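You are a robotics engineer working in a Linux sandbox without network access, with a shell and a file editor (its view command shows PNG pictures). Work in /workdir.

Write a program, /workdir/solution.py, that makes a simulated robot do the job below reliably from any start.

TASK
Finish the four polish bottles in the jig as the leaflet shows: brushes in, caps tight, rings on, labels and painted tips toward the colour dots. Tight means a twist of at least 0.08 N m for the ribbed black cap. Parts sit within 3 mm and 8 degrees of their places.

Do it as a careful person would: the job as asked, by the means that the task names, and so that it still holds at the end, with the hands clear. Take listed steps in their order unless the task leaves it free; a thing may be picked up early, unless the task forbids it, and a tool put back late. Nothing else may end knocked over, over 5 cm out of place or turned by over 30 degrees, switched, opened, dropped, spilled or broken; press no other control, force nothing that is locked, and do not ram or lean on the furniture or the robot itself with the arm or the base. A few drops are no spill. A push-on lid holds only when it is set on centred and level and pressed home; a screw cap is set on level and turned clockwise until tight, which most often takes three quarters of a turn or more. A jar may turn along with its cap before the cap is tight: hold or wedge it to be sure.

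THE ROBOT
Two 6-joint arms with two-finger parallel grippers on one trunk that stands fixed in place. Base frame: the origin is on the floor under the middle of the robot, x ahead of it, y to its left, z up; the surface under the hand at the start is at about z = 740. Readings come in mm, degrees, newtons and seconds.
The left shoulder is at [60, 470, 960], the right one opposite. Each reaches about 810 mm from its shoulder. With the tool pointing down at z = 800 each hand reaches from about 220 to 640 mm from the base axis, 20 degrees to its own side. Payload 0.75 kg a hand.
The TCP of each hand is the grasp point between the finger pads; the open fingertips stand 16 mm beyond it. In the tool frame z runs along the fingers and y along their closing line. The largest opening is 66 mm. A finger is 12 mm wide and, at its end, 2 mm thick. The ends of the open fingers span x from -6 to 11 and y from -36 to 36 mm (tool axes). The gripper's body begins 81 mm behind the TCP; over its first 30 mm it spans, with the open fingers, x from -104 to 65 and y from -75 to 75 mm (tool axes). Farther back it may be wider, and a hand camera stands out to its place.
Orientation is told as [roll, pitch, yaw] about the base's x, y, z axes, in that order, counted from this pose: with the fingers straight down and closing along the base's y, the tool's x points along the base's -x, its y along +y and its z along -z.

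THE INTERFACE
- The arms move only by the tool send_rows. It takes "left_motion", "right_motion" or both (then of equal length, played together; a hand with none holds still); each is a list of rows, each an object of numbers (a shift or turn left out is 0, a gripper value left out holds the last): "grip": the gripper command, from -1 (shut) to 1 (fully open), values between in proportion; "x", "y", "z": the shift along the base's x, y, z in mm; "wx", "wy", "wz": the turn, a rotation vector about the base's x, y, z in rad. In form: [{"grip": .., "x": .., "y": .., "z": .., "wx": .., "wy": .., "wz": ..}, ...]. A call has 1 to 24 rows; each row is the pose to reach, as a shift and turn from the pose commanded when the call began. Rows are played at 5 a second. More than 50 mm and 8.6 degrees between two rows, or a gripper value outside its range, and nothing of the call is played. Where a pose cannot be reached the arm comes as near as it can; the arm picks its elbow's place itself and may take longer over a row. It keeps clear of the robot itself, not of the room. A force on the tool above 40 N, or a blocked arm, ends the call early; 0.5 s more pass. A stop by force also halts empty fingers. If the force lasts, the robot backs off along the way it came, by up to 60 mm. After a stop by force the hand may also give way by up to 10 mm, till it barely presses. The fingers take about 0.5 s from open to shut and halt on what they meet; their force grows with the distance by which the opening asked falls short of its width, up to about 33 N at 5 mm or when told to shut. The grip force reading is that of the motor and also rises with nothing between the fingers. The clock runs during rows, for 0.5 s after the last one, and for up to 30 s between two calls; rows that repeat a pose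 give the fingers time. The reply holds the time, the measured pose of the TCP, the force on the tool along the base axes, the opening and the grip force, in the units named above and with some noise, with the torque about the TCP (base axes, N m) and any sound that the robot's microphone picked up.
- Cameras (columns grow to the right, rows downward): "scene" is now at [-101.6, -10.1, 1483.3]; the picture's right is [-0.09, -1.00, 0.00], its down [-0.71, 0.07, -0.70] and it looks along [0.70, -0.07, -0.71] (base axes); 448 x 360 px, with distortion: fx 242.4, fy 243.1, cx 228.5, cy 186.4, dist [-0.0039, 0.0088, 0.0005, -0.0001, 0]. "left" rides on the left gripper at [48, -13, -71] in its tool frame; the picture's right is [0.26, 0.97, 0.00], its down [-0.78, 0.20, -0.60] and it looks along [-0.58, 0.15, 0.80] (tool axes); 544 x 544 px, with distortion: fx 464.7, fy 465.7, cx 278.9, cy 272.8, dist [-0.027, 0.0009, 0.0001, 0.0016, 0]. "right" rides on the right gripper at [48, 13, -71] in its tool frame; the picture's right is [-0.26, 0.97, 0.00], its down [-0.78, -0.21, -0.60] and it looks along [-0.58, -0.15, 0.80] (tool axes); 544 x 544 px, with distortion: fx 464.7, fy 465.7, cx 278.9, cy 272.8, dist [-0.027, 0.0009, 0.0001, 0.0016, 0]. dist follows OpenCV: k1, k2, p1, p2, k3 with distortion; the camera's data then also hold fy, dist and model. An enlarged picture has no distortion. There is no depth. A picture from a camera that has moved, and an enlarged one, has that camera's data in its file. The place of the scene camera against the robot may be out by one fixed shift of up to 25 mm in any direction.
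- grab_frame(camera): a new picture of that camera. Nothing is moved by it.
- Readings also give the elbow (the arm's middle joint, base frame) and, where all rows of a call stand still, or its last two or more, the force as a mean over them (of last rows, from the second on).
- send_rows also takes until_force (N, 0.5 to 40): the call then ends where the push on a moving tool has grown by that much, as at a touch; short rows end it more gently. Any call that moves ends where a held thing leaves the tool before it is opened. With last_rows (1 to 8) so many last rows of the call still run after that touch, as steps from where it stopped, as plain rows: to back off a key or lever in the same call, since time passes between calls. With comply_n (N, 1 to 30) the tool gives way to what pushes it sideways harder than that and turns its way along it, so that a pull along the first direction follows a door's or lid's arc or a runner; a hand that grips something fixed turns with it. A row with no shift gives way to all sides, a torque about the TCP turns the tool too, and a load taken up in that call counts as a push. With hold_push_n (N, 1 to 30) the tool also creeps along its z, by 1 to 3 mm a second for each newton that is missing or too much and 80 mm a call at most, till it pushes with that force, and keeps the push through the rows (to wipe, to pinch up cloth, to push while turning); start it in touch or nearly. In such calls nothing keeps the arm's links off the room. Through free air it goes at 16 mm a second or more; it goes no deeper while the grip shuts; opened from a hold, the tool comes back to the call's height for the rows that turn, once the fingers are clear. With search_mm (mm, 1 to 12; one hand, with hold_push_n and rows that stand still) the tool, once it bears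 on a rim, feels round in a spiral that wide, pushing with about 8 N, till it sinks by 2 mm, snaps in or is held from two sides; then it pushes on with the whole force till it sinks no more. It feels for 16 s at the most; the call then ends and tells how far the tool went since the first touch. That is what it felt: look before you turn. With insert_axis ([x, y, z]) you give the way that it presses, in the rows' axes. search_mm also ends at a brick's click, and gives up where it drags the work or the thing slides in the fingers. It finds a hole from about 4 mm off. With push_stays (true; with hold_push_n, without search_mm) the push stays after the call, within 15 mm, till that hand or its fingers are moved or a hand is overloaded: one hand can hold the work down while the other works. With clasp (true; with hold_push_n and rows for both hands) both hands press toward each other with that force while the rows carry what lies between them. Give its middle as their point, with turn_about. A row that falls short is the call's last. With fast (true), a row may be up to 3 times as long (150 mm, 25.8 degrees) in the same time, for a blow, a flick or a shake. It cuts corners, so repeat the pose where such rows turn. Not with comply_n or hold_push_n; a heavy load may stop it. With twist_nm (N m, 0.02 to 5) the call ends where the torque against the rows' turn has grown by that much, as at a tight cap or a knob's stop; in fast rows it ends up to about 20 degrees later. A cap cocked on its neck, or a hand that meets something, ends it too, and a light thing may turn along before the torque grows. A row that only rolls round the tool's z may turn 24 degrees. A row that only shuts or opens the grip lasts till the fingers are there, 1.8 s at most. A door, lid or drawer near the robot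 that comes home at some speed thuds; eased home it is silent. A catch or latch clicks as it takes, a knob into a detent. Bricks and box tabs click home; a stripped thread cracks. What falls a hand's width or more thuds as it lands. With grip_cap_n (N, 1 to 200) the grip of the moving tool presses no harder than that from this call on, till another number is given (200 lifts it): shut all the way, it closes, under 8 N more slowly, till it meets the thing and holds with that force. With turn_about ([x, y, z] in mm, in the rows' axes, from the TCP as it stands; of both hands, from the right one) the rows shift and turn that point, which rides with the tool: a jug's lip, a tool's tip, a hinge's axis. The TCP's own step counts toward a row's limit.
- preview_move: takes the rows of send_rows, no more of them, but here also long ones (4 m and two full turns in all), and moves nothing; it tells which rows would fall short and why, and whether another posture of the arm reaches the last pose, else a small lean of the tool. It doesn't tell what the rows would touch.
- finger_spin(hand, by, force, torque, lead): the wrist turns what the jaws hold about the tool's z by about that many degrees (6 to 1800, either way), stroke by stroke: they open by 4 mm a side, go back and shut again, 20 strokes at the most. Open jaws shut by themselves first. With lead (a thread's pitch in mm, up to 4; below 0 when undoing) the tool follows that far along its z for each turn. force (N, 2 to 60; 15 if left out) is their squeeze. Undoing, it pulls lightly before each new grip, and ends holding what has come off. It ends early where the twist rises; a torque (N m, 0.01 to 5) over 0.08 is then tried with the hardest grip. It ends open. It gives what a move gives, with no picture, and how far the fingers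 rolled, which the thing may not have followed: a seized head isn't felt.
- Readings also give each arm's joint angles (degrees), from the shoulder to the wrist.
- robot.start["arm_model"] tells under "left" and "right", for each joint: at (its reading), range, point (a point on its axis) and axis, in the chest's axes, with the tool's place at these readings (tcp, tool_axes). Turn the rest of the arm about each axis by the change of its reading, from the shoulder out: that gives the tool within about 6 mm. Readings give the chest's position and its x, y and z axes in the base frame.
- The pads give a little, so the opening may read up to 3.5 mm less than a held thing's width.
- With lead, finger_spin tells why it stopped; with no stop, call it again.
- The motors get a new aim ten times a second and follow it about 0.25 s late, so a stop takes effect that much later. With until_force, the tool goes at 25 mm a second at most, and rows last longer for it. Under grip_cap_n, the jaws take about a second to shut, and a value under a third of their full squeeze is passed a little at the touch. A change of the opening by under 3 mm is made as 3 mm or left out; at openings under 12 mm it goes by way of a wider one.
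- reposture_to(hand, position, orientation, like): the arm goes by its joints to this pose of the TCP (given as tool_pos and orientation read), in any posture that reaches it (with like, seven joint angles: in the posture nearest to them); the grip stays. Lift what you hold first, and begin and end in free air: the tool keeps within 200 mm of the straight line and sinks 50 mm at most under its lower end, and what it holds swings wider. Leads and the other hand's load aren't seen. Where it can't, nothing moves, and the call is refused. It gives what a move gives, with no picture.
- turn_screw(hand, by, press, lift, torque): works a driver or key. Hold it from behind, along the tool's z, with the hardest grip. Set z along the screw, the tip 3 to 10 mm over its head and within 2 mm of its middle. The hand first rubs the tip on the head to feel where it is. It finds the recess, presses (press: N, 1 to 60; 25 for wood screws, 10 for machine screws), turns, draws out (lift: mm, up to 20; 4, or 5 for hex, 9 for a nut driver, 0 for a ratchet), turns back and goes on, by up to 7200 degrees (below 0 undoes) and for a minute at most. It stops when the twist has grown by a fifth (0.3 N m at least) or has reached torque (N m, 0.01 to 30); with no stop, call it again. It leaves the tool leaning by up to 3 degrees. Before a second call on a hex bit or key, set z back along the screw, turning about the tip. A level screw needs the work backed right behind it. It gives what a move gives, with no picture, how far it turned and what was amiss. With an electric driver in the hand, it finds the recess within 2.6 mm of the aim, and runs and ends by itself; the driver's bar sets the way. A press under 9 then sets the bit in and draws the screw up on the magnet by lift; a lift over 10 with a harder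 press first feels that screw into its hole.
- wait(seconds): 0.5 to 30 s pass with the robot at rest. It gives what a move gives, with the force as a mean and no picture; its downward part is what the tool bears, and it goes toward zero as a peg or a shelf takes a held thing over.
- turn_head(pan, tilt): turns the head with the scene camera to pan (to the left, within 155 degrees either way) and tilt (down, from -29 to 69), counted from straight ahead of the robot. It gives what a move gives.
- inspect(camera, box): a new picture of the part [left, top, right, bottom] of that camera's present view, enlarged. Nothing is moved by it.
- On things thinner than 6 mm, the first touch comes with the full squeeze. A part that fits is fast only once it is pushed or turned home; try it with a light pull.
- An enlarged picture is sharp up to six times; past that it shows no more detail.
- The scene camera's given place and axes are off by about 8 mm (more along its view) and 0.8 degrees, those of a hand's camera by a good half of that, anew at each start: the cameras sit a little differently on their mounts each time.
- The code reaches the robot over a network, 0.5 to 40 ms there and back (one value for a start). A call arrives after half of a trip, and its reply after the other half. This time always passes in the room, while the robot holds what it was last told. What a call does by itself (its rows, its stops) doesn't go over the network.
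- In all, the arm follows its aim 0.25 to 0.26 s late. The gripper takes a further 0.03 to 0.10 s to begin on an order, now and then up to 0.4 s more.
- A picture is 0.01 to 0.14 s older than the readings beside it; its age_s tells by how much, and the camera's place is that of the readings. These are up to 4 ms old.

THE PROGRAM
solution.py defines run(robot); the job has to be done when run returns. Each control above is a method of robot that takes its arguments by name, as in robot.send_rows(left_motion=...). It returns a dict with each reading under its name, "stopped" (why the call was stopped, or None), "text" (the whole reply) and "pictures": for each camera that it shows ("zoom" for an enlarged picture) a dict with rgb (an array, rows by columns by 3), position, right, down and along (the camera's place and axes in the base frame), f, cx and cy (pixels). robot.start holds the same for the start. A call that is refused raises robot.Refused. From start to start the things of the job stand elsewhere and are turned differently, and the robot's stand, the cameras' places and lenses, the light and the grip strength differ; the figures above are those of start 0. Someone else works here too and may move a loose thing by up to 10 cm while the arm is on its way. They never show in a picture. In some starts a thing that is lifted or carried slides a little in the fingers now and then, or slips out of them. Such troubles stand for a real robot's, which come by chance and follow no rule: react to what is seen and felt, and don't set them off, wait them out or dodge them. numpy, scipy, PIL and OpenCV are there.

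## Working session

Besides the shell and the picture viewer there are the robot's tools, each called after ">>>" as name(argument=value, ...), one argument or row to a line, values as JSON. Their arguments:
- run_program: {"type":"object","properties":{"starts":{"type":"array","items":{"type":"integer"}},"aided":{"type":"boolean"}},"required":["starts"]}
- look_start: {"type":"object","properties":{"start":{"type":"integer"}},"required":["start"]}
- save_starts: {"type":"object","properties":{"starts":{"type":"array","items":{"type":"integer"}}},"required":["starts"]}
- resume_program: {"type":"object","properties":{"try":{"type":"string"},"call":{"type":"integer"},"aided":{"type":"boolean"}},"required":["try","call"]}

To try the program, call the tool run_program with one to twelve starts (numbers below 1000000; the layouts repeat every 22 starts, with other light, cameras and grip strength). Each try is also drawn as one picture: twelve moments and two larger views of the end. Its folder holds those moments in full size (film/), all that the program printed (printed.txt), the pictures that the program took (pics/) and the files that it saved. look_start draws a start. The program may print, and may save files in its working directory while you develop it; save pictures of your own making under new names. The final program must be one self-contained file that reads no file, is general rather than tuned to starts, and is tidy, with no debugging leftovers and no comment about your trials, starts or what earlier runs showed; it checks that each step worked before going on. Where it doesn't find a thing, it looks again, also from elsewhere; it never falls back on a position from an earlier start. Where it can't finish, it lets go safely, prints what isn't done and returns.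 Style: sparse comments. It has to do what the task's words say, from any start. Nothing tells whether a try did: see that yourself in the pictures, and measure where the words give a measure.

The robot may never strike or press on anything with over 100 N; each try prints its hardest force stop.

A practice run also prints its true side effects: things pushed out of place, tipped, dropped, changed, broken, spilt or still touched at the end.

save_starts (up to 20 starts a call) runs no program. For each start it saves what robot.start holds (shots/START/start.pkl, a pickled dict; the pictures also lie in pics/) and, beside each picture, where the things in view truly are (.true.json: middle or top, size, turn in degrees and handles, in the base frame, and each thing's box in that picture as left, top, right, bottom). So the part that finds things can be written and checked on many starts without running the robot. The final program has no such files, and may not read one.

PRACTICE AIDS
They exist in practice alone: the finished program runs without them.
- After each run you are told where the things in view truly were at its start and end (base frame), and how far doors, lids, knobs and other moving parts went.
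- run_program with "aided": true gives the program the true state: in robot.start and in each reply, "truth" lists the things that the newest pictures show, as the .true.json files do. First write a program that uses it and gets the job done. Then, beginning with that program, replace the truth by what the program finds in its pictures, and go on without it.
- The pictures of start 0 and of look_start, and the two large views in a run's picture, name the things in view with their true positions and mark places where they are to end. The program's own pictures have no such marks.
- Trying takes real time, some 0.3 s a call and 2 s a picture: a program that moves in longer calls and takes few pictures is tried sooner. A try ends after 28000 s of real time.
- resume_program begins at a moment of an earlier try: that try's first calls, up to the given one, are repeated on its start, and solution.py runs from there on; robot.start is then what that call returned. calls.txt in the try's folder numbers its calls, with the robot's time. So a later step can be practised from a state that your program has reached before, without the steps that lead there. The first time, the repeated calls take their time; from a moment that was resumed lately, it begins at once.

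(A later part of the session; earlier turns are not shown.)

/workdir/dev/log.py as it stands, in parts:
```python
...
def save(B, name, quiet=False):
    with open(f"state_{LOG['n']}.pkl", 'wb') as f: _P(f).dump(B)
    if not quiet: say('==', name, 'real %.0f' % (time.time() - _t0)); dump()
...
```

>>> run_program(
  starts=[2508,2511,2522,2523,2524,2525,2526,2527,2528,2529,2530,2517],
)

```text
start 2508: the program ran to its end; ended at 2677 s after 1713 calls; force stops 0; side effects: none; picture: runs/077_start2508/film.png
truly, at the start (base frame, mm): capping jig middle [527.0, 71.0, 752.0], turned -37.0 degrees; square pink bottle middle [625.0, 238.0, 772.0], turned 152.0 degrees; pink swatch ring middle [542.0, 348.0, 753.0], turned -90.0 degrees; square teal bottle middle [477.0, 272.0, 772.0], turned -90.0 degrees; teal swatch ring middle [713.0, 373.0, 753.0], turned -60.0 degrees; square purple bottle middle [702.0, 277.0, 772.0], turned 101.0 degrees; bottle brush middle [609.0, -209.0, 778.0], turned -90.0 degrees; purple swatch ring middle [476.0, 348.0, 753.0], turned -90.0 degrees; square orange bottle middle [623.0, 296.0, 772.0], turned 150.0 degrees; bottle brush middle [675.0, -209.0, 778.0], turned -90.0 degrees; orange swatch ring middle [538.0, 293.0, 753.0], turned -14.0 degrees; ribbed black cap middle [396.0, -312.0, 750.0], turned -11.0 degrees; ribbed black cap middle [530.0, -243.0, 758.0], turned 138.0 degrees; ribbed black cap middle [432.0, -276.0, 755.0], turned 119.0 degrees; ribbed black cap middle [446.0, -242.0, 758.0], turned -25.0 degrees; brush board middle [576.0, -245.0, 765.0], turned -90.0 degrees
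truly, at the end (base frame, mm): capping jig middle [542.0, 75.0, 752.0], turned -43.0 degrees; square pink bottle middle [465.0, 150.0, 773.0], turned -43.0 degrees; pink swatch ring middle [457.0, 141.0, 790.0], turned -41.0 degrees; square teal bottle middle [517.0, 101.0, 773.0], turned -43.0 degrees; teal swatch ring middle [510.0, 94.0, 790.0], turned -42.0 degrees; square purple bottle middle [570.0, 53.0, 773.0], turned -43.0 degrees; purple swatch ring middle [564.0, 46.0, 790.0], turned -42.0 degrees; square orange bottle middle [622.0, 4.0, 773.0], turned -43.0 degrees; orange swatch ring middle [614.0, -4.0, 790.0], turned -47.0 degrees; ribbed black cap middle [465.0, 150.0, 803.0], turned 167.0 degrees; ribbed black cap middle [622.0, 4.0, 803.0], turned -173.0 degrees; ribbed black cap middle [517.0, 101.0, 803.0], turned -58.0 degrees; ribbed black cap middle [570.0, 53.0, 803.0], turned -29.0 degrees; black powder jar middle [446.0, -490.0, 761.0], turned -90.0 degrees; purple powder jar middle [446.0, -555.0, 761.0], turned -90.0 degrees; yellow powder jar middle [511.0, -490.0, 761.0], turned -90.0 degrees
All four bottles are finished.

start 2511: the program ran to its end; ended at 2407 s after 1533 calls; force stops 0; side effects: none; picture: runs/077_start2511/film.png
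truly, at the start (base frame, mm): capping jig middle [566.0, 30.0, 752.0], turned -90.0 degrees; square pink bottle middle [526.0, 223.0, 769.0], turned -46.0 degrees; bottle brush middle [477.0, -209.0, 778.0], turned -90.0 degrees; pink swatch ring middle [551.0, 301.0, 753.0], turned -105.0 degrees; square teal bottle middle [476.0, 293.0, 772.0], turned 149.0 degrees; bottle brush middle [543.0, -209.0, 778.0], turned -90.0 degrees; teal swatch ring middle [674.0, 348.0, 753.0], turned -90.0 degrees; square purple bottle middle [630.0, 297.0, 772.0], turned -136.0 degrees; bottle brush middle [609.0, -209.0, 778.0], turned -90.0 degrees; purple swatch ring middle [477.0, 364.0, 753.0], turned -95.0 degrees; square orange bottle middle [648.0, 203.0, 754.0], turned -142.0 degrees; bottle brush middle [675.0, -209.0, 778.0], turned -90.0 degrees; orange swatch ring middle [575.0, 400.0, 747.0], turned -176.0 degrees; ribbed black cap middle [544.0, -291.0, 758.0], turned -129.0 degrees; ribbed black cap middle [398.0, -200.0, 750.0], turned -2.0 degrees; ribbed black cap middle [483.0, -264.0, 758.0], turned 65.0 degrees
truly, at the end (base frame, mm): capping jig middle [547.0, 30.0, 752.0], turned -89.0 degrees; square pink bottle middle [549.0, 137.0, 773.0], turned -89.0 degrees; pink swatch ring middle [538.0, 136.0, 790.0], turned -90.0 degrees; square teal bottle middle [550.0, 65.0, 773.0], turned -89.0 degrees; teal swatch ring middle [540.0, 64.0, 790.0], turned -88.0 degrees; square purple bottle middle [550.0, -7.0, 773.0], turned -89.0 degrees; purple swatch ring middle [539.0, -6.0, 790.0], turned -89.0 degrees; square orange bottle middle [553.0, -78.0, 773.0], turned -89.0 degrees; orange swatch ring middle [543.0, -77.0, 790.0], turned -89.0 degrees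; ribbed black cap middle [550.0, -7.0, 803.0], turned -89.0 degrees; ribbed black cap middle [549.0, 137.0, 803.0], turned 126.0 degrees; ribbed black cap middle [550.0, 65.0, 803.0], turned -14.0 degrees; ribbed black cap middle [553.0, -78.0, 803.0], turned 105.0 degrees; black powder jar middle [446.0, -490.0, 761.0], turned -90.0 degrees; purple powder jar middle [446.0, -555.0, 761.0], turned -90.0 degrees; yellow powder jar middle [511.0, -490.0, 761.0], turned -90.0 degrees
All four bottles are finished.

start 2522: the program ran to its end; ended at 2399 s after 1580 calls; force stops 0; side effects: none; picture: runs/077_start2522/film.png
truly, at the start (base frame, mm): capping jig middle [528.0, -9.0, 752.0], turned 99.0 degrees; square pink bottle middle [609.0, 272.0, 772.0], turned -90.0 degrees; pink swatch ring middle [542.0, 348.0, 753.0], turned -90.0 degrees; square teal bottle middle [582.0, 197.0, 754.0], turned -173.0 degrees; teal swatch ring middle [674.0, 348.0, 753.0], turned -90.0 degrees; square purple bottle middle [706.0, 198.0, 754.0], turned 117.0 degrees; purple swatch ring middle [476.0, 348.0, 753.0], turned -90.0 degrees; square orange bottle middle [523.0, 283.0, 772.0], turned -179.0 degrees; orange swatch ring middle [608.0, 348.0, 753.0], turned -90.0 degrees; ribbed black cap middle [473.0, -330.0, 754.0], turned -16.0 degrees; ribbed black cap middle [524.0, -274.0, 758.0], turned 37.0 degrees; ribbed black cap middle [609.0, -281.0, 766.0], turned -90.0 degrees; ribbed black cap middle [675.0, -281.0, 766.0], turned -90.0 degrees; purple powder jar middle [446.0, -555.0, 761.0], turned -90.0 degrees; stepped side middle [539.0, -619.0, 801.0], turned -90.0 degrees; silver glitter pot middle [451.0, -765.0, 753.0],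 turned -90.0 degrees
truly, at the end (base frame, mm): capping jig middle [518.0, -2.0, 752.0], turned 99.0 degrees; square pink bottle middle [532.0, -108.0, 773.0], turned 99.0 degrees; pink swatch ring middle [542.0, -105.0, 790.0], turned 103.0 degrees; square teal bottle middle [520.0, -37.0, 773.0], turned 99.0 degrees; teal swatch ring middle [530.0, -34.0, 790.0], turned 102.0 degrees; square purple bottle middle [508.0, 34.0, 773.0], turned 99.0 degrees; purple swatch ring middle [518.0, 35.0, 790.0], turned 97.0 degrees; square orange bottle middle [497.0, 105.0, 773.0], turned 99.0 degrees; orange swatch ring middle [506.0, 107.0, 790.0], turned 103.0 degrees; ribbed black cap middle [532.0, -108.0, 803.0], turned -167.0 degrees; ribbed black cap middle [520.0, -37.0, 803.0], turned -65.0 degrees; ribbed black cap middle [508.0, 34.0, 803.0], turned -53.0 degrees; ribbed black cap middle [497.0, 105.0, 803.0], turned -47.0 degrees; black powder jar middle [446.0, -490.0, 761.0], turned -90.0 degrees; purple powder jar middle [446.0, -555.0, 761.0], turned -90.0 degrees; yellow powder jar middle [511.0, -490.0, 761.0], turned -90.0 degrees
All four bottles are finished.

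start 2523: the program ran to its end; ended at 2737 s after 1765 calls; force stops 0; side effects: none; picture: runs/077_start2523/film.png
truly, at the start (base frame, mm): capping jig middle [532.0, 67.0, 752.0], turned 42.0 degrees; square pink bottle middle [649.0, 202.0, 754.0], turned -71.0 degrees; pink swatch ring middle [542.0, 348.0, 753.0], turned -90.0 degrees; square teal bottle middle [493.0, 257.0, 772.0], turned -142.0 degrees; teal swatch ring middle [667.0, 397.0, 748.0], turned 177.0 degrees; square purple bottle middle [703.0, 288.0, 772.0], turned -120.0 degrees; bottle brush middle [609.0, -209.0, 778.0], turned -90.0 degrees; purple swatch ring middle [477.0, 343.0, 753.0], turned 26.0 degrees; square orange bottle middle [563.0, 263.0, 772.0], turned 79.0 degrees; bottle brush middle [675.0, -209.0, 778.0], turned -90.0 degrees; orange swatch ring middle [625.0, 326.0, 753.0], turned -17.0 degrees; ribbed black cap middle [434.0, -180.0, 756.0], turned 141.0 degrees; ribbed black cap middle [550.0, -302.0, 758.0], turned 94.0 degrees; ribbed black cap middle [501.0, -279.0, 758.0], turned 46.0 degrees; ribbed black cap middle [515.0, -234.0, 758.0], turned 85.0 degrees; brush board middle [576.0, -245.0, 765.0], turned -90.0 degrees
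truly, at the end (base frame, mm): capping jig middle [533.0, 64.0, 752.0], turned 52.0 degrees; square pink bottle middle [464.0, -18.0, 773.0], turned 52.0 degrees; pink swatch ring middle [473.0, -25.0, 790.0], turned 50.0 degrees; square teal bottle middle [509.0, 38.0, 773.0], turned 52.0 degrees; teal swatch ring middle [518.0, 31.0, 790.0], turned 49.0 degrees; square purple bottle middle [553.0, 93.0, 773.0], turned 52.0 degrees; purple swatch ring middle [562.0, 86.0, 790.0], turned 54.0 degrees; square orange bottle middle [598.0, 150.0, 773.0], turned 52.0 degrees; orange swatch ring middle [606.0, 143.0, 790.0], turned 51.0 degrees; ribbed black cap middle [464.0, -18.0, 803.0], turned 7.0 degrees; ribbed black cap middle [598.0, 150.0, 803.0], turned -83.0 degrees; ribbed black cap middle [509.0, 38.0, 803.0], turned -52.0 degrees; ribbed black cap middle [553.0, 93.0, 803.0], turned -49.0 degrees; black powder jar middle [446.0, -490.0, 761.0], turned -90.0 degrees; purple powder jar middle [446.0, -555.0, 761.0], turned -90.0 degrees; yellow powder jar middle [511.0, -490.0, 761.0], turned -90.0 degrees
All four bottles are finished.

start 2524: the program ran to its end; ended at 2407 s after 1555 calls; force stops 0; side effects: none; picture: runs/077_start2524/film.png
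truly, at the start (base frame, mm): capping jig middle [547.0, -53.0, 752.0], turned -168.0 degrees; square pink bottle middle [606.0, 262.0, 772.0], turned -65.0 degrees; pink swatch ring middle [542.0, 348.0, 753.0], turned -90.0 degrees; square teal bottle middle [496.0, 250.0, 772.0], turned -130.0 degrees; teal swatch ring middle [723.0, 341.0, 748.0], turned 55.0 degrees; square purple bottle middle [675.0, 272.0, 772.0], turned -90.0 degrees; bottle brush middle [609.0, -209.0, 778.0], turned -90.0 degrees; purple swatch ring middle [476.0, 348.0, 753.0], turned -90.0 degrees; square orange bottle middle [543.0, 272.0, 772.0], turned -90.0 degrees; bottle brush middle [675.0, -209.0, 778.0], turned -90.0 degrees; orange swatch ring middle [628.0, 363.0, 753.0], turned -39.0 degrees; ribbed black cap middle [418.0, -286.0, 750.0], turned 171.0 degrees; ribbed black cap middle [523.0, -376.0, 750.0], turned 90.0 degrees; ribbed black cap middle [469.0, -368.0, 750.0], turned 73.0 degrees; ribbed black cap middle [675.0, -281.0, 766.0], turned -90.0 degrees; brush board middle [576.0, -245.0, 765.0], turned -90.0 degrees
truly, at the end (base frame, mm): capping jig middle [549.0, -53.0, 752.0], turned -161.0 degrees; square pink bottle middle [652.0, -20.0, 773.0], turned -161.0 degrees; pink swatch ring middle [647.0, -9.0, 790.0], turned -161.0 degrees; square teal bottle middle [584.0, -43.0, 773.0], turned -161.0 degrees; teal swatch ring middle [579.0, -32.0, 790.0], turned -161.0 degrees; square purple bottle middle [517.0, -66.0, 773.0], turned -161.0 degrees; purple swatch ring middle [513.0, -55.0, 790.0], turned -161.0 degrees; square orange bottle middle [449.0, -90.0, 773.0], turned -161.0 degrees; orange swatch ring middle [446.0, -79.0, 790.0], turned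 -164.0 degrees; ribbed black cap middle [652.0, -20.0, 803.0], turned -48.0 degrees; ribbed black cap middle [517.0, -66.0, 803.0], turned 169.0 degrees; ribbed black cap middle [584.0, -43.0, 803.0], turned -11.0 degrees; ribbed black cap middle [449.0, -90.0, 803.0], turned 101.0 degrees; black powder jar middle [446.0, -490.0, 761.0], turned -90.0 degrees; purple powder jar middle [446.0, -555.0, 761.0], turned -90.0 degrees; yellow powder jar middle [511.0, -490.0, 761.0], turned -90.0 degrees
All four bottles are finished.

start 2525: the program ran to its end; ended at 2347 s after 1579 calls; force stops 0; side effects: none; picture: runs/077_start2525/film.png
truly, at the start (base frame, mm): capping jig middle [567.0, 20.0, 752.0], turned 147.0 degrees; square pink bottle middle [670.0, 274.0, 772.0], turned -5.0 degrees; bottle brush middle [477.0, -209.0, 778.0], turned -90.0 degrees; pink swatch ring middle [589.0, 391.0, 751.0], turned -93.0 degrees; square teal bottle middle [610.0, 263.0, 772.0], turned -130.0 degrees; bottle brush middle [543.0, -209.0, 778.0], turned -90.0 degrees; teal swatch ring middle [707.0, 363.0, 756.0], turned -80.0 degrees; square purple bottle middle [561.0, 199.0, 754.0], turned -174.0 degrees; bottle brush middle [609.0, -209.0, 778.0], turned -90.0 degrees; purple swatch ring middle [525.0, 324.0, 753.0], turned 109.0 degrees; square orange bottle middle [502.0, 241.0, 772.0], turned -173.0 degrees; bottle brush middle [675.0, -209.0, 778.0], turned -90.0 degrees; orange swatch ring middle [608.0, 348.0, 753.0], turned -90.0 degrees; ribbed black cap middle [458.0, -291.0, 758.0], turned 135.0 degrees; ribbed black cap middle [508.0, -178.0, 758.0], turned -66.0 degrees; ribbed black cap middle [609.0, -281.0, 766.0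], turned -90.0 degrees
truly, at the end (base frame, mm): capping jig middle [569.0, 21.0, 752.0], turned 140.0 degrees; square pink bottle middle [649.0, -51.0, 773.0], turned 140.0 degrees; pink swatch ring middle [655.0, -43.0, 790.0], turned 138.0 degrees; square teal bottle middle [594.0, -4.0, 773.0], turned 140.0 degrees; teal swatch ring middle [600.0, 4.0, 790.0], turned 139.0 degrees; square purple bottle middle [539.0, 43.0, 773.0], turned 140.0 degrees; purple swatch ring middle [545.0, 51.0, 790.0], turned 142.0 degrees; square orange bottle middle [484.0, 89.0, 773.0], turned 140.0 degrees; orange swatch ring middle [491.0, 96.0, 790.0], turned 137.0 degrees; ribbed black cap middle [649.0, -51.0, 803.0], turned -176.0 degrees; ribbed black cap middle [594.0, -4.0, 803.0], turned -11.0 degrees; ribbed black cap middle [539.0, 43.0, 803.0], turned 0.0 degrees; ribbed black cap middle [484.0, 89.0, 803.0], turned 47.0 degrees; black powder jar middle [446.0, -490.0, 761.0], turned -90.0 degrees; purple powder jar middle [446.0, -555.0, 761.0], turned -90.0 degrees; yellow powder jar middle [511.0, -490.0, 761.0], turned -90.0 degrees
All four bottles are finished.

start 2526: the program ran to its end; ended at 3455 s after 2170 calls; force stops 0; side effects: none; picture: runs/077_start2526/film.png
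truly, at the start (base frame, mm): capping jig middle [593.0, 189.0, 752.0], turned 2.0 degrees; square pink bottle middle [630.0, 441.0, 768.0], turned 135.0 degrees; pink swatch ring middle [551.0, 429.0, 750.0], turned 93.0 degrees; square teal bottle middle [607.0, 335.0, 772.0], turned -121.0 degrees; teal swatch ring middle [659.0, 356.0, 753.0], turned 3.0 degrees; square purple bottle middle [734.0, 281.0, 772.0], turned -21.0 degrees; purple swatch ring middle [530.0, 382.0, 753.0], turned -87.0 degrees; square orange bottle middle [625.0, 277.0, 772.0], turned 97.0 degrees; orange swatch ring middle [530.0, 329.0, 753.0], turned -65.0 degrees; ribbed black cap middle [518.0, -121.0, 757.0], turned 118.0 degrees; ribbed black cap middle [564.0, -251.0, 758.0], turned 156.0 degrees; ribbed black cap middle [465.0, -244.0, 750.0], turned -159.0 degrees; ribbed black cap middle [551.0, -194.0, 758.0], turned 104.0 degrees; purple powder jar middle [496.0, -505.0, 761.0], turned -90.0 degrees; silver glitter pot middle [501.0, -715.0, 753.0], turned -90.0 degrees; black powder jar middle [496.0, -440.0, 761.0], turned -90.0 degrees
truly, at the end (base frame, mm): capping jig middle [605.0, 178.0, 752.0], turned 8.0 degrees; square pink bottle middle [497.0, 167.0, 773.0], turned 8.0 degrees; pink swatch ring middle [497.0, 156.0, 790.0], turned 8.0 degrees; square teal bottle middle [568.0, 177.0, 773.0], turned 8.0 degrees; teal swatch ring middle [568.0, 166.0, 790.0], turned 5.0 degrees; square purple bottle middle [639.0, 186.0, 773.0], turned 8.0 degrees; purple swatch ring middle [640.0, 175.0, 790.0], turned 9.0 degrees; square orange bottle middle [711.0, 195.0, 773.0], turned 8.0 degrees; bottle brush middle [653.0, 152.0, 767.0], turned 146.0 degrees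; orange swatch ring middle [539.0, 300.0, 753.0], turned -67.0 degrees; ribbed black cap middle [497.0, 167.0, 803.0], turned 91.0 degrees; ribbed black cap middle [639.0, 186.0, 803.0], turned -106.0 degrees; ribbed black cap middle [568.0, 177.0, 803.0], turned 4.0 degrees; ribbed black cap middle [548.0, -188.0, 758.0], turned -113.0 degrees; black powder jar middle [496.0, -440.0, 761.0], turned -90.0 degrees; purple powder jar middle [496.0, -505.0, 761.0], turned -90.0 degrees
Not done (the ring does not sit right): brush of the orange place, cap of the orange place, ring of the orange place.

start 2527: the program ran to its end; ended at 2628 s after 1742 calls; force stops 0; side effects: none; picture: runs/077_start2527/film.png
truly, at the start (base frame, mm): capping jig middle [541.0, 1.0, 752.0], turned 71.0 degrees; square pink bottle middle [598.0, 199.0, 754.0], turned 97.0 degrees; bottle brush middle [477.0, -209.0, 778.0], turned -90.0 degrees; pink swatch ring middle [545.0, 367.0, 753.0], turned -152.0 degrees; square teal bottle middle [626.0, 445.0, 754.0], turned -11.0 degrees; bottle brush middle [543.0, -209.0, 778.0], turned -90.0 degrees; teal swatch ring middle [674.0, 348.0, 753.0], turned -90.0 degrees; square purple bottle middle [675.0, 272.0, 772.0], turned -90.0 degrees; bottle brush middle [609.0, -209.0, 778.0], turned -90.0 degrees; purple swatch ring middle [476.0, 348.0, 753.0], turned -90.0 degrees; square orange bottle middle [543.0, 272.0, 772.0], turned -90.0 degrees; bottle brush middle [675.0, -209.0, 778.0], turned -90.0 degrees; orange swatch ring middle [604.0, 331.0, 753.0], turned -180.0 degrees; ribbed black cap middle [499.0, -306.0, 758.0], turned 36.0 degrees; ribbed black cap middle [477.0, -176.0, 758.0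], turned 16.0 degrees; ribbed black cap middle [550.0, -265.0, 758.0], turned 60.0 degrees
truly, at the end (base frame, mm): capping jig middle [539.0, 10.0, 752.0], turned 67.0 degrees; square pink bottle middle [493.0, -87.0, 773.0], turned 67.0 degrees; pink swatch ring middle [502.0, -90.0, 790.0], turned 68.0 degrees; square teal bottle middle [521.0, -21.0, 773.0], turned 67.0 degrees; teal swatch ring middle [530.0, -25.0, 790.0], turned 65.0 degrees; square purple bottle middle [551.0, 45.0, 773.0], turned 67.0 degrees; purple swatch ring middle [561.0, 41.0, 790.0], turned 70.0 degrees; square orange bottle middle [578.0, 110.0, 773.0], turned 67.0 degrees; orange swatch ring middle [587.0, 105.0, 790.0], turned 65.0 degrees; ribbed black cap middle [521.0, -21.0, 803.0], turned 138.0 degrees; ribbed black cap middle [551.0, 45.0, 803.0], turned 57.0 degrees; ribbed black cap middle [578.0, 110.0, 803.0], turned -98.0 degrees; ribbed black cap middle [493.0, -87.0, 803.0], turned -172.0 degrees; black powder jar middle [446.0, -490.0, 761.0], turned -90.0 degrees; purple powder jar middle [446.0, -555.0, 761.0], turned -90.0 degrees; yellow powder jar middle [511.0, -490.0, 761.0], turned -90.0 degrees
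All four bottles are finished.

start 2528: the program ran to its end; ended at 2414 s after 1598 calls; force stops 0; side effects: none; picture: runs/077_start2528/film.png
truly, at the start (base frame, mm): capping jig middle [544.0, 99.0, 752.0], turned -39.0 degrees; square pink bottle middle [669.0, 300.0, 772.0], turned -144.0 degrees; pink swatch ring middle [539.0, 378.0, 753.0], turned -101.0 degrees; square teal bottle middle [477.0, 272.0, 772.0], turned -90.0 degrees; teal swatch ring middle [656.0, 371.0, 753.0], turned 4.0 degrees; square purple bottle middle [731.0, 253.0, 765.0], turned 91.0 degrees; purple swatch ring middle [478.0, 327.0, 753.0], turned 175.0 degrees; square orange bottle middle [543.0, 272.0, 772.0], turned -90.0 degrees; orange swatch ring middle [608.0, 374.0, 753.0], turned -6.0 degrees; ribbed black cap middle [453.0, -243.0, 758.0], turned 22.0 degrees; ribbed black cap middle [561.0, -366.0, 750.0], turned 142.0 degrees; ribbed black cap middle [483.0, -179.0, 758.0], turned -67.0 degrees; ribbed black cap middle [526.0, -262.0, 758.0], turned 148.0 degrees; purple powder jar middle [446.0, -555.0, 761.0], turned -90.0 degrees; black powder jar middle [446.0, -490.0, 761.0], turned -90.0 degrees; beige powder jar middle [511.0, -555.0, 761.0], turned -90.0 degrees
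truly, at the end (base frame, mm): capping jig middle [538.0, 97.0, 752.0], turned -38.0 degrees; square pink bottle middle [454.0, 164.0, 773.0], turned -38.0 degrees; pink swatch ring middle [448.0, 154.0, 790.0], turned -34.0 degrees; square teal bottle middle [511.0, 120.0, 773.0], turned -38.0 degrees; teal swatch ring middle [504.0, 111.0, 790.0], turned -38.0 degrees; square purple bottle middle [567.0, 77.0, 773.0], turned -38.0 degrees; purple swatch ring middle [560.0, 68.0, 790.0], turned -38.0 degrees; square orange bottle middle [624.0, 33.0, 773.0], turned -38.0 degrees; orange swatch ring middle [617.0, 25.0, 790.0], turned -38.0 degrees; ribbed black cap middle [454.0, 164.0, 803.0], turned -67.0 degrees; ribbed black cap middle [511.0, 120.0, 803.0], turned -68.0 degrees; ribbed black cap middle [624.0, 33.0, 803.0], turned 157.0 degrees; ribbed black cap middle [567.0, 77.0, 803.0], turned -6.0 degrees; black powder jar middle [446.0, -490.0, 761.0], turned -90.0 degrees; purple powder jar middle [446.0, -555.0, 761.0], turned -90.0 degrees; yellow powder jar middle [511.0, -490.0, 761.0], turned -90.0 degrees
All four bottles are finished.

start 2529: the program ran to its end; ended at 2587 s after 1756 calls; force stops 0; side effects: none; picture: runs/077_start2529/film.png
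truly, at the start (base frame, mm): capping jig middle [578.0, 59.0, 752.0], turned 82.0 degrees; square pink bottle middle [574.0, 284.0, 772.0], turned -4.0 degrees; bottle brush middle [477.0, -209.0, 778.0], turned -90.0 degrees; pink swatch ring middle [542.0, 348.0, 753.0], turned -90.0 degrees; square teal bottle middle [477.0, 272.0, 772.0], turned -90.0 degrees; bottle brush middle [543.0, -209.0, 778.0], turned -90.0 degrees; teal swatch ring middle [692.0, 364.0, 753.0], turned 14.0 degrees; square purple bottle middle [633.0, 257.0, 772.0], turned 114.0 degrees; bottle brush middle [609.0, -209.0, 778.0], turned -90.0 degrees; purple swatch ring middle [476.0, 348.0, 753.0], turned -90.0 degrees; square orange bottle middle [525.0, 242.0, 772.0], turned -164.0 degrees; bottle brush middle [675.0, -209.0, 778.0], turned -90.0 degrees; orange swatch ring middle [643.0, 352.0, 753.0], turned -178.0 degrees; ribbed black cap middle [515.0, -338.0, 750.0], turned -46.0 degrees; ribbed black cap middle [419.0, -209.0, 750.0], turned -176.0 degrees; ribbed black cap middle [412.0, -263.0, 750.0], turned -156.0 degrees
truly, at the end (base frame, mm): capping jig middle [582.0, 58.0, 752.0], turned 79.0 degrees; square pink bottle middle [558.0, -48.0, 773.0], turned 79.0 degrees; pink swatch ring middle [568.0, -50.0, 790.0], turned 77.0 degrees; square teal bottle middle [572.0, 23.0, 773.0], turned 79.0 degrees; teal swatch ring middle [582.0, 21.0, 790.0], turned 83.0 degrees; square purple bottle middle [585.0, 94.0, 773.0], turned 79.0 degrees; purple swatch ring middle [595.0, 91.0, 790.0], turned 82.0 degrees; square orange bottle middle [599.0, 164.0, 773.0], turned 79.0 degrees; orange swatch ring middle [609.0, 161.0, 790.0], turned 78.0 degrees; ribbed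 black cap middle [585.0, 94.0, 803.0], turned 179.0 degrees; ribbed black cap middle [572.0, 23.0, 803.0], turned 58.0 degrees; ribbed black cap middle [558.0, -48.0, 803.0], turned 84.0 degrees; ribbed black cap middle [599.0, 164.0, 803.0], turned -24.0 degrees; black powder jar middle [446.0, -490.0, 761.0], turned -90.0 degrees; purple powder jar middle [446.0, -555.0, 761.0], turned -90.0 degrees; yellow powder jar middle [511.0, -490.0, 761.0], turned -90.0 degrees
All four bottles are finished.

start 2530: the program ran to its end; ended at 2533 s after 1655 calls; force stops 0; side effects: none; picture: runs/077_start2530/film.png
truly, at the start (base frame, mm): capping jig middle [527.0, 71.0, 752.0], turned -37.0 degrees; square pink bottle middle [625.0, 238.0, 772.0], turned 152.0 degrees; pink swatch ring middle [542.0, 348.0, 753.0], turned -90.0 degrees; square teal bottle middle [477.0, 272.0, 772.0], turned -90.0 degrees; teal swatch ring middle [713.0, 373.0, 753.0], turned -60.0 degrees; square purple bottle middle [702.0, 277.0, 772.0], turned 101.0 degrees; bottle brush middle [609.0, -209.0, 778.0], turned -90.0 degrees; purple swatch ring middle [476.0, 348.0, 753.0], turned -90.0 degrees; square orange bottle middle [623.0, 296.0, 772.0], turned 150.0 degrees; bottle brush middle [675.0, -209.0, 778.0], turned -90.0 degrees; orange swatch ring middle [538.0, 293.0, 753.0], turned -14.0 degrees; ribbed black cap middle [396.0, -312.0, 750.0], turned -11.0 degrees; ribbed black cap middle [530.0, -243.0, 758.0], turned 138.0 degrees; ribbed black cap middle [432.0, -276.0, 755.0], turned 119.0 degrees; ribbed black cap middle [446.0, -242.0, 758.0], turned -25.0 degrees; bottle board middle [576.0, 310.0, 744.0], turned -90.0 degrees
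truly, at the end (base frame, mm): capping jig middle [527.0, 76.0, 752.0], turned -44.0 degrees; pink swatch ring middle [444.0, 144.0, 790.0], turned -42.0 degrees; square teal bottle middle [503.0, 103.0, 773.0], turned -44.0 degrees; teal swatch ring middle [495.0, 95.0, 790.0], turned -44.0 degrees; square purple bottle middle [555.0, 54.0, 773.0], turned -43.0 degrees; purple swatch ring middle [547.0, 47.0, 790.0], turned -46.0 degrees; square orange bottle middle [606.0, 3.0, 773.0], turned -44.0 degrees; orange swatch ring middle [597.0, -4.0, 790.0], turned -49.0 degrees; ribbed black cap middle [451.0, 153.0, 803.0], turned 107.0 degrees; ribbed black cap middle [503.0, 103.0, 803.0], turned 2.0 degrees; ribbed black cap middle [606.0, 3.0, 803.0], turned -23.0 degrees; ribbed black cap middle [555.0, 54.0, 803.0], turned 6.0 degrees; black powder jar middle [446.0, -490.0, 761.0], turned -90.0 degrees; purple powder jar middle [446.0, -555.0, 761.0], turned -90.0 degrees; yellow powder jar middle [511.0, -490.0, 761.0], turned -90.0 degrees; beige powder jar middle [511.0, -555.0, 761.0], turned -90.0 degrees
All four bottles are finished.

start 2517: the program ran to its end; ended at 2407 s after 1588 calls; force stops 0; side effects: none; picture: runs/077_start2517/film.png
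truly, at the start (base frame, mm): capping jig middle [555.0, -5.0, 752.0], turned -131.0 degrees; square pink bottle middle [592.0, 262.0, 772.0], turned 151.0 degrees; pink swatch ring middle [542.0, 348.0, 753.0], turned -90.0 degrees; square teal bottle middle [478.0, 315.0, 772.0], turned -142.0 degrees; bottle brush middle [543.0, -209.0, 778.0], turned -90.0 degrees; teal swatch ring middle [682.0, 376.0, 753.0], turned 150.0 degrees; square purple bottle middle [644.0, 192.0, 754.0], turned 175.0 degrees; bottle brush middle [609.0, -209.0, 778.0], turned -90.0 degrees; purple swatch ring middle [528.0, 392.0, 751.0], turned -94.0 degrees; square orange bottle middle [543.0, 272.0, 772.0], turned -90.0 degrees; bottle brush middle [675.0, -209.0, 778.0], turned -90.0 degrees; orange swatch ring middle [599.0, 331.0, 753.0], turned -172.0 degrees; ribbed black cap middle [520.0, -306.0, 758.0], turned 51.0 degrees; ribbed black cap middle [368.0, -200.0, 750.0], turned 169.0 degrees; ribbed black cap middle [609.0, -281.0, 766.0], turned -90.0 degrees; ribbed black cap middle [365.0, -342.0, 750.0], turned -144.0 degrees
truly, at the end (base frame, mm): capping jig middle [564.0, -6.0, 752.0], turned -128.0 degrees; square pink bottle middle [632.0, 77.0, 773.0], turned -128.0 degrees; pink swatch ring middle [623.0, 83.0, 790.0], turned -124.0 degrees; square teal bottle middle [588.0, 21.0, 773.0], turned -128.0 degrees; teal swatch ring middle [578.0, 26.0, 790.0], turned -125.0 degrees; square purple bottle middle [544.0, -36.0, 773.0], turned -128.0 degrees; purple swatch ring middle [535.0, -29.0, 790.0], turned -128.0 degrees; square orange bottle middle [500.0, -93.0, 773.0], turned -128.0 degrees; orange swatch ring middle [492.0, -86.0, 790.0], turned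 -130.0 degrees; ribbed black cap middle [544.0, -36.0, 803.0], turned -69.0 degrees; ribbed black cap middle [588.0, 21.0, 803.0], turned -84.0 degrees; ribbed black cap middle [500.0, -93.0, 803.0], turned 64.0 degrees; ribbed black cap middle [632.0, 77.0, 803.0], turned 38.0 degrees; black powder jar middle [446.0, -490.0, 761.0], turned -90.0 degrees; purple powder jar middle [446.0, -555.0, 761.0], turned -90.0 degrees; yellow powder jar middle [511.0, -490.0, 761.0], turned -90.0 degrees
All four bottles are finished.
```

```bash
cd /workdir && cat > dev/mont2.py <<'EOF'
import glob,os,sys
from PIL import Image,ImageDraw
d,a,b=sys.argv[1],int(sys.argv[2]),int(sys.argv[3]); W=int(sys.argv[4]) if sys.argv[4:] else 160; C=1600//W
num=lambda f:int(os.path.basename(f).split('_')[0])
fs=[f for f in sorted(glob.glob(f'/workdir/runs/{d}/pics/*.png'),key=num) if a<=num(f)<=b]
M=Image.new('RGB',(W*C,W*((len(fs)+C-1)//C)))
for i,f in enumerate(fs):
    r,c=divmod(i,C)
    im=Image.open(f).convert('RGB'); im.thumbnail((W,W)); M.paste(im,(c*W,r*W))
    ImageDraw.Draw(M).text((c*W+2,r*W+2),str(num(f)),fill=(255,255,0))
M.save('/workdir/'+(sys.argv[5] if sys.argv[5:] else 'm1.png')); print(len(fs))
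EOF
ls runs/077_start2526/pics/*.png | wc -l; python3 dev/mont2.py 077_start2526 480 1300
```

```text
352
176
```

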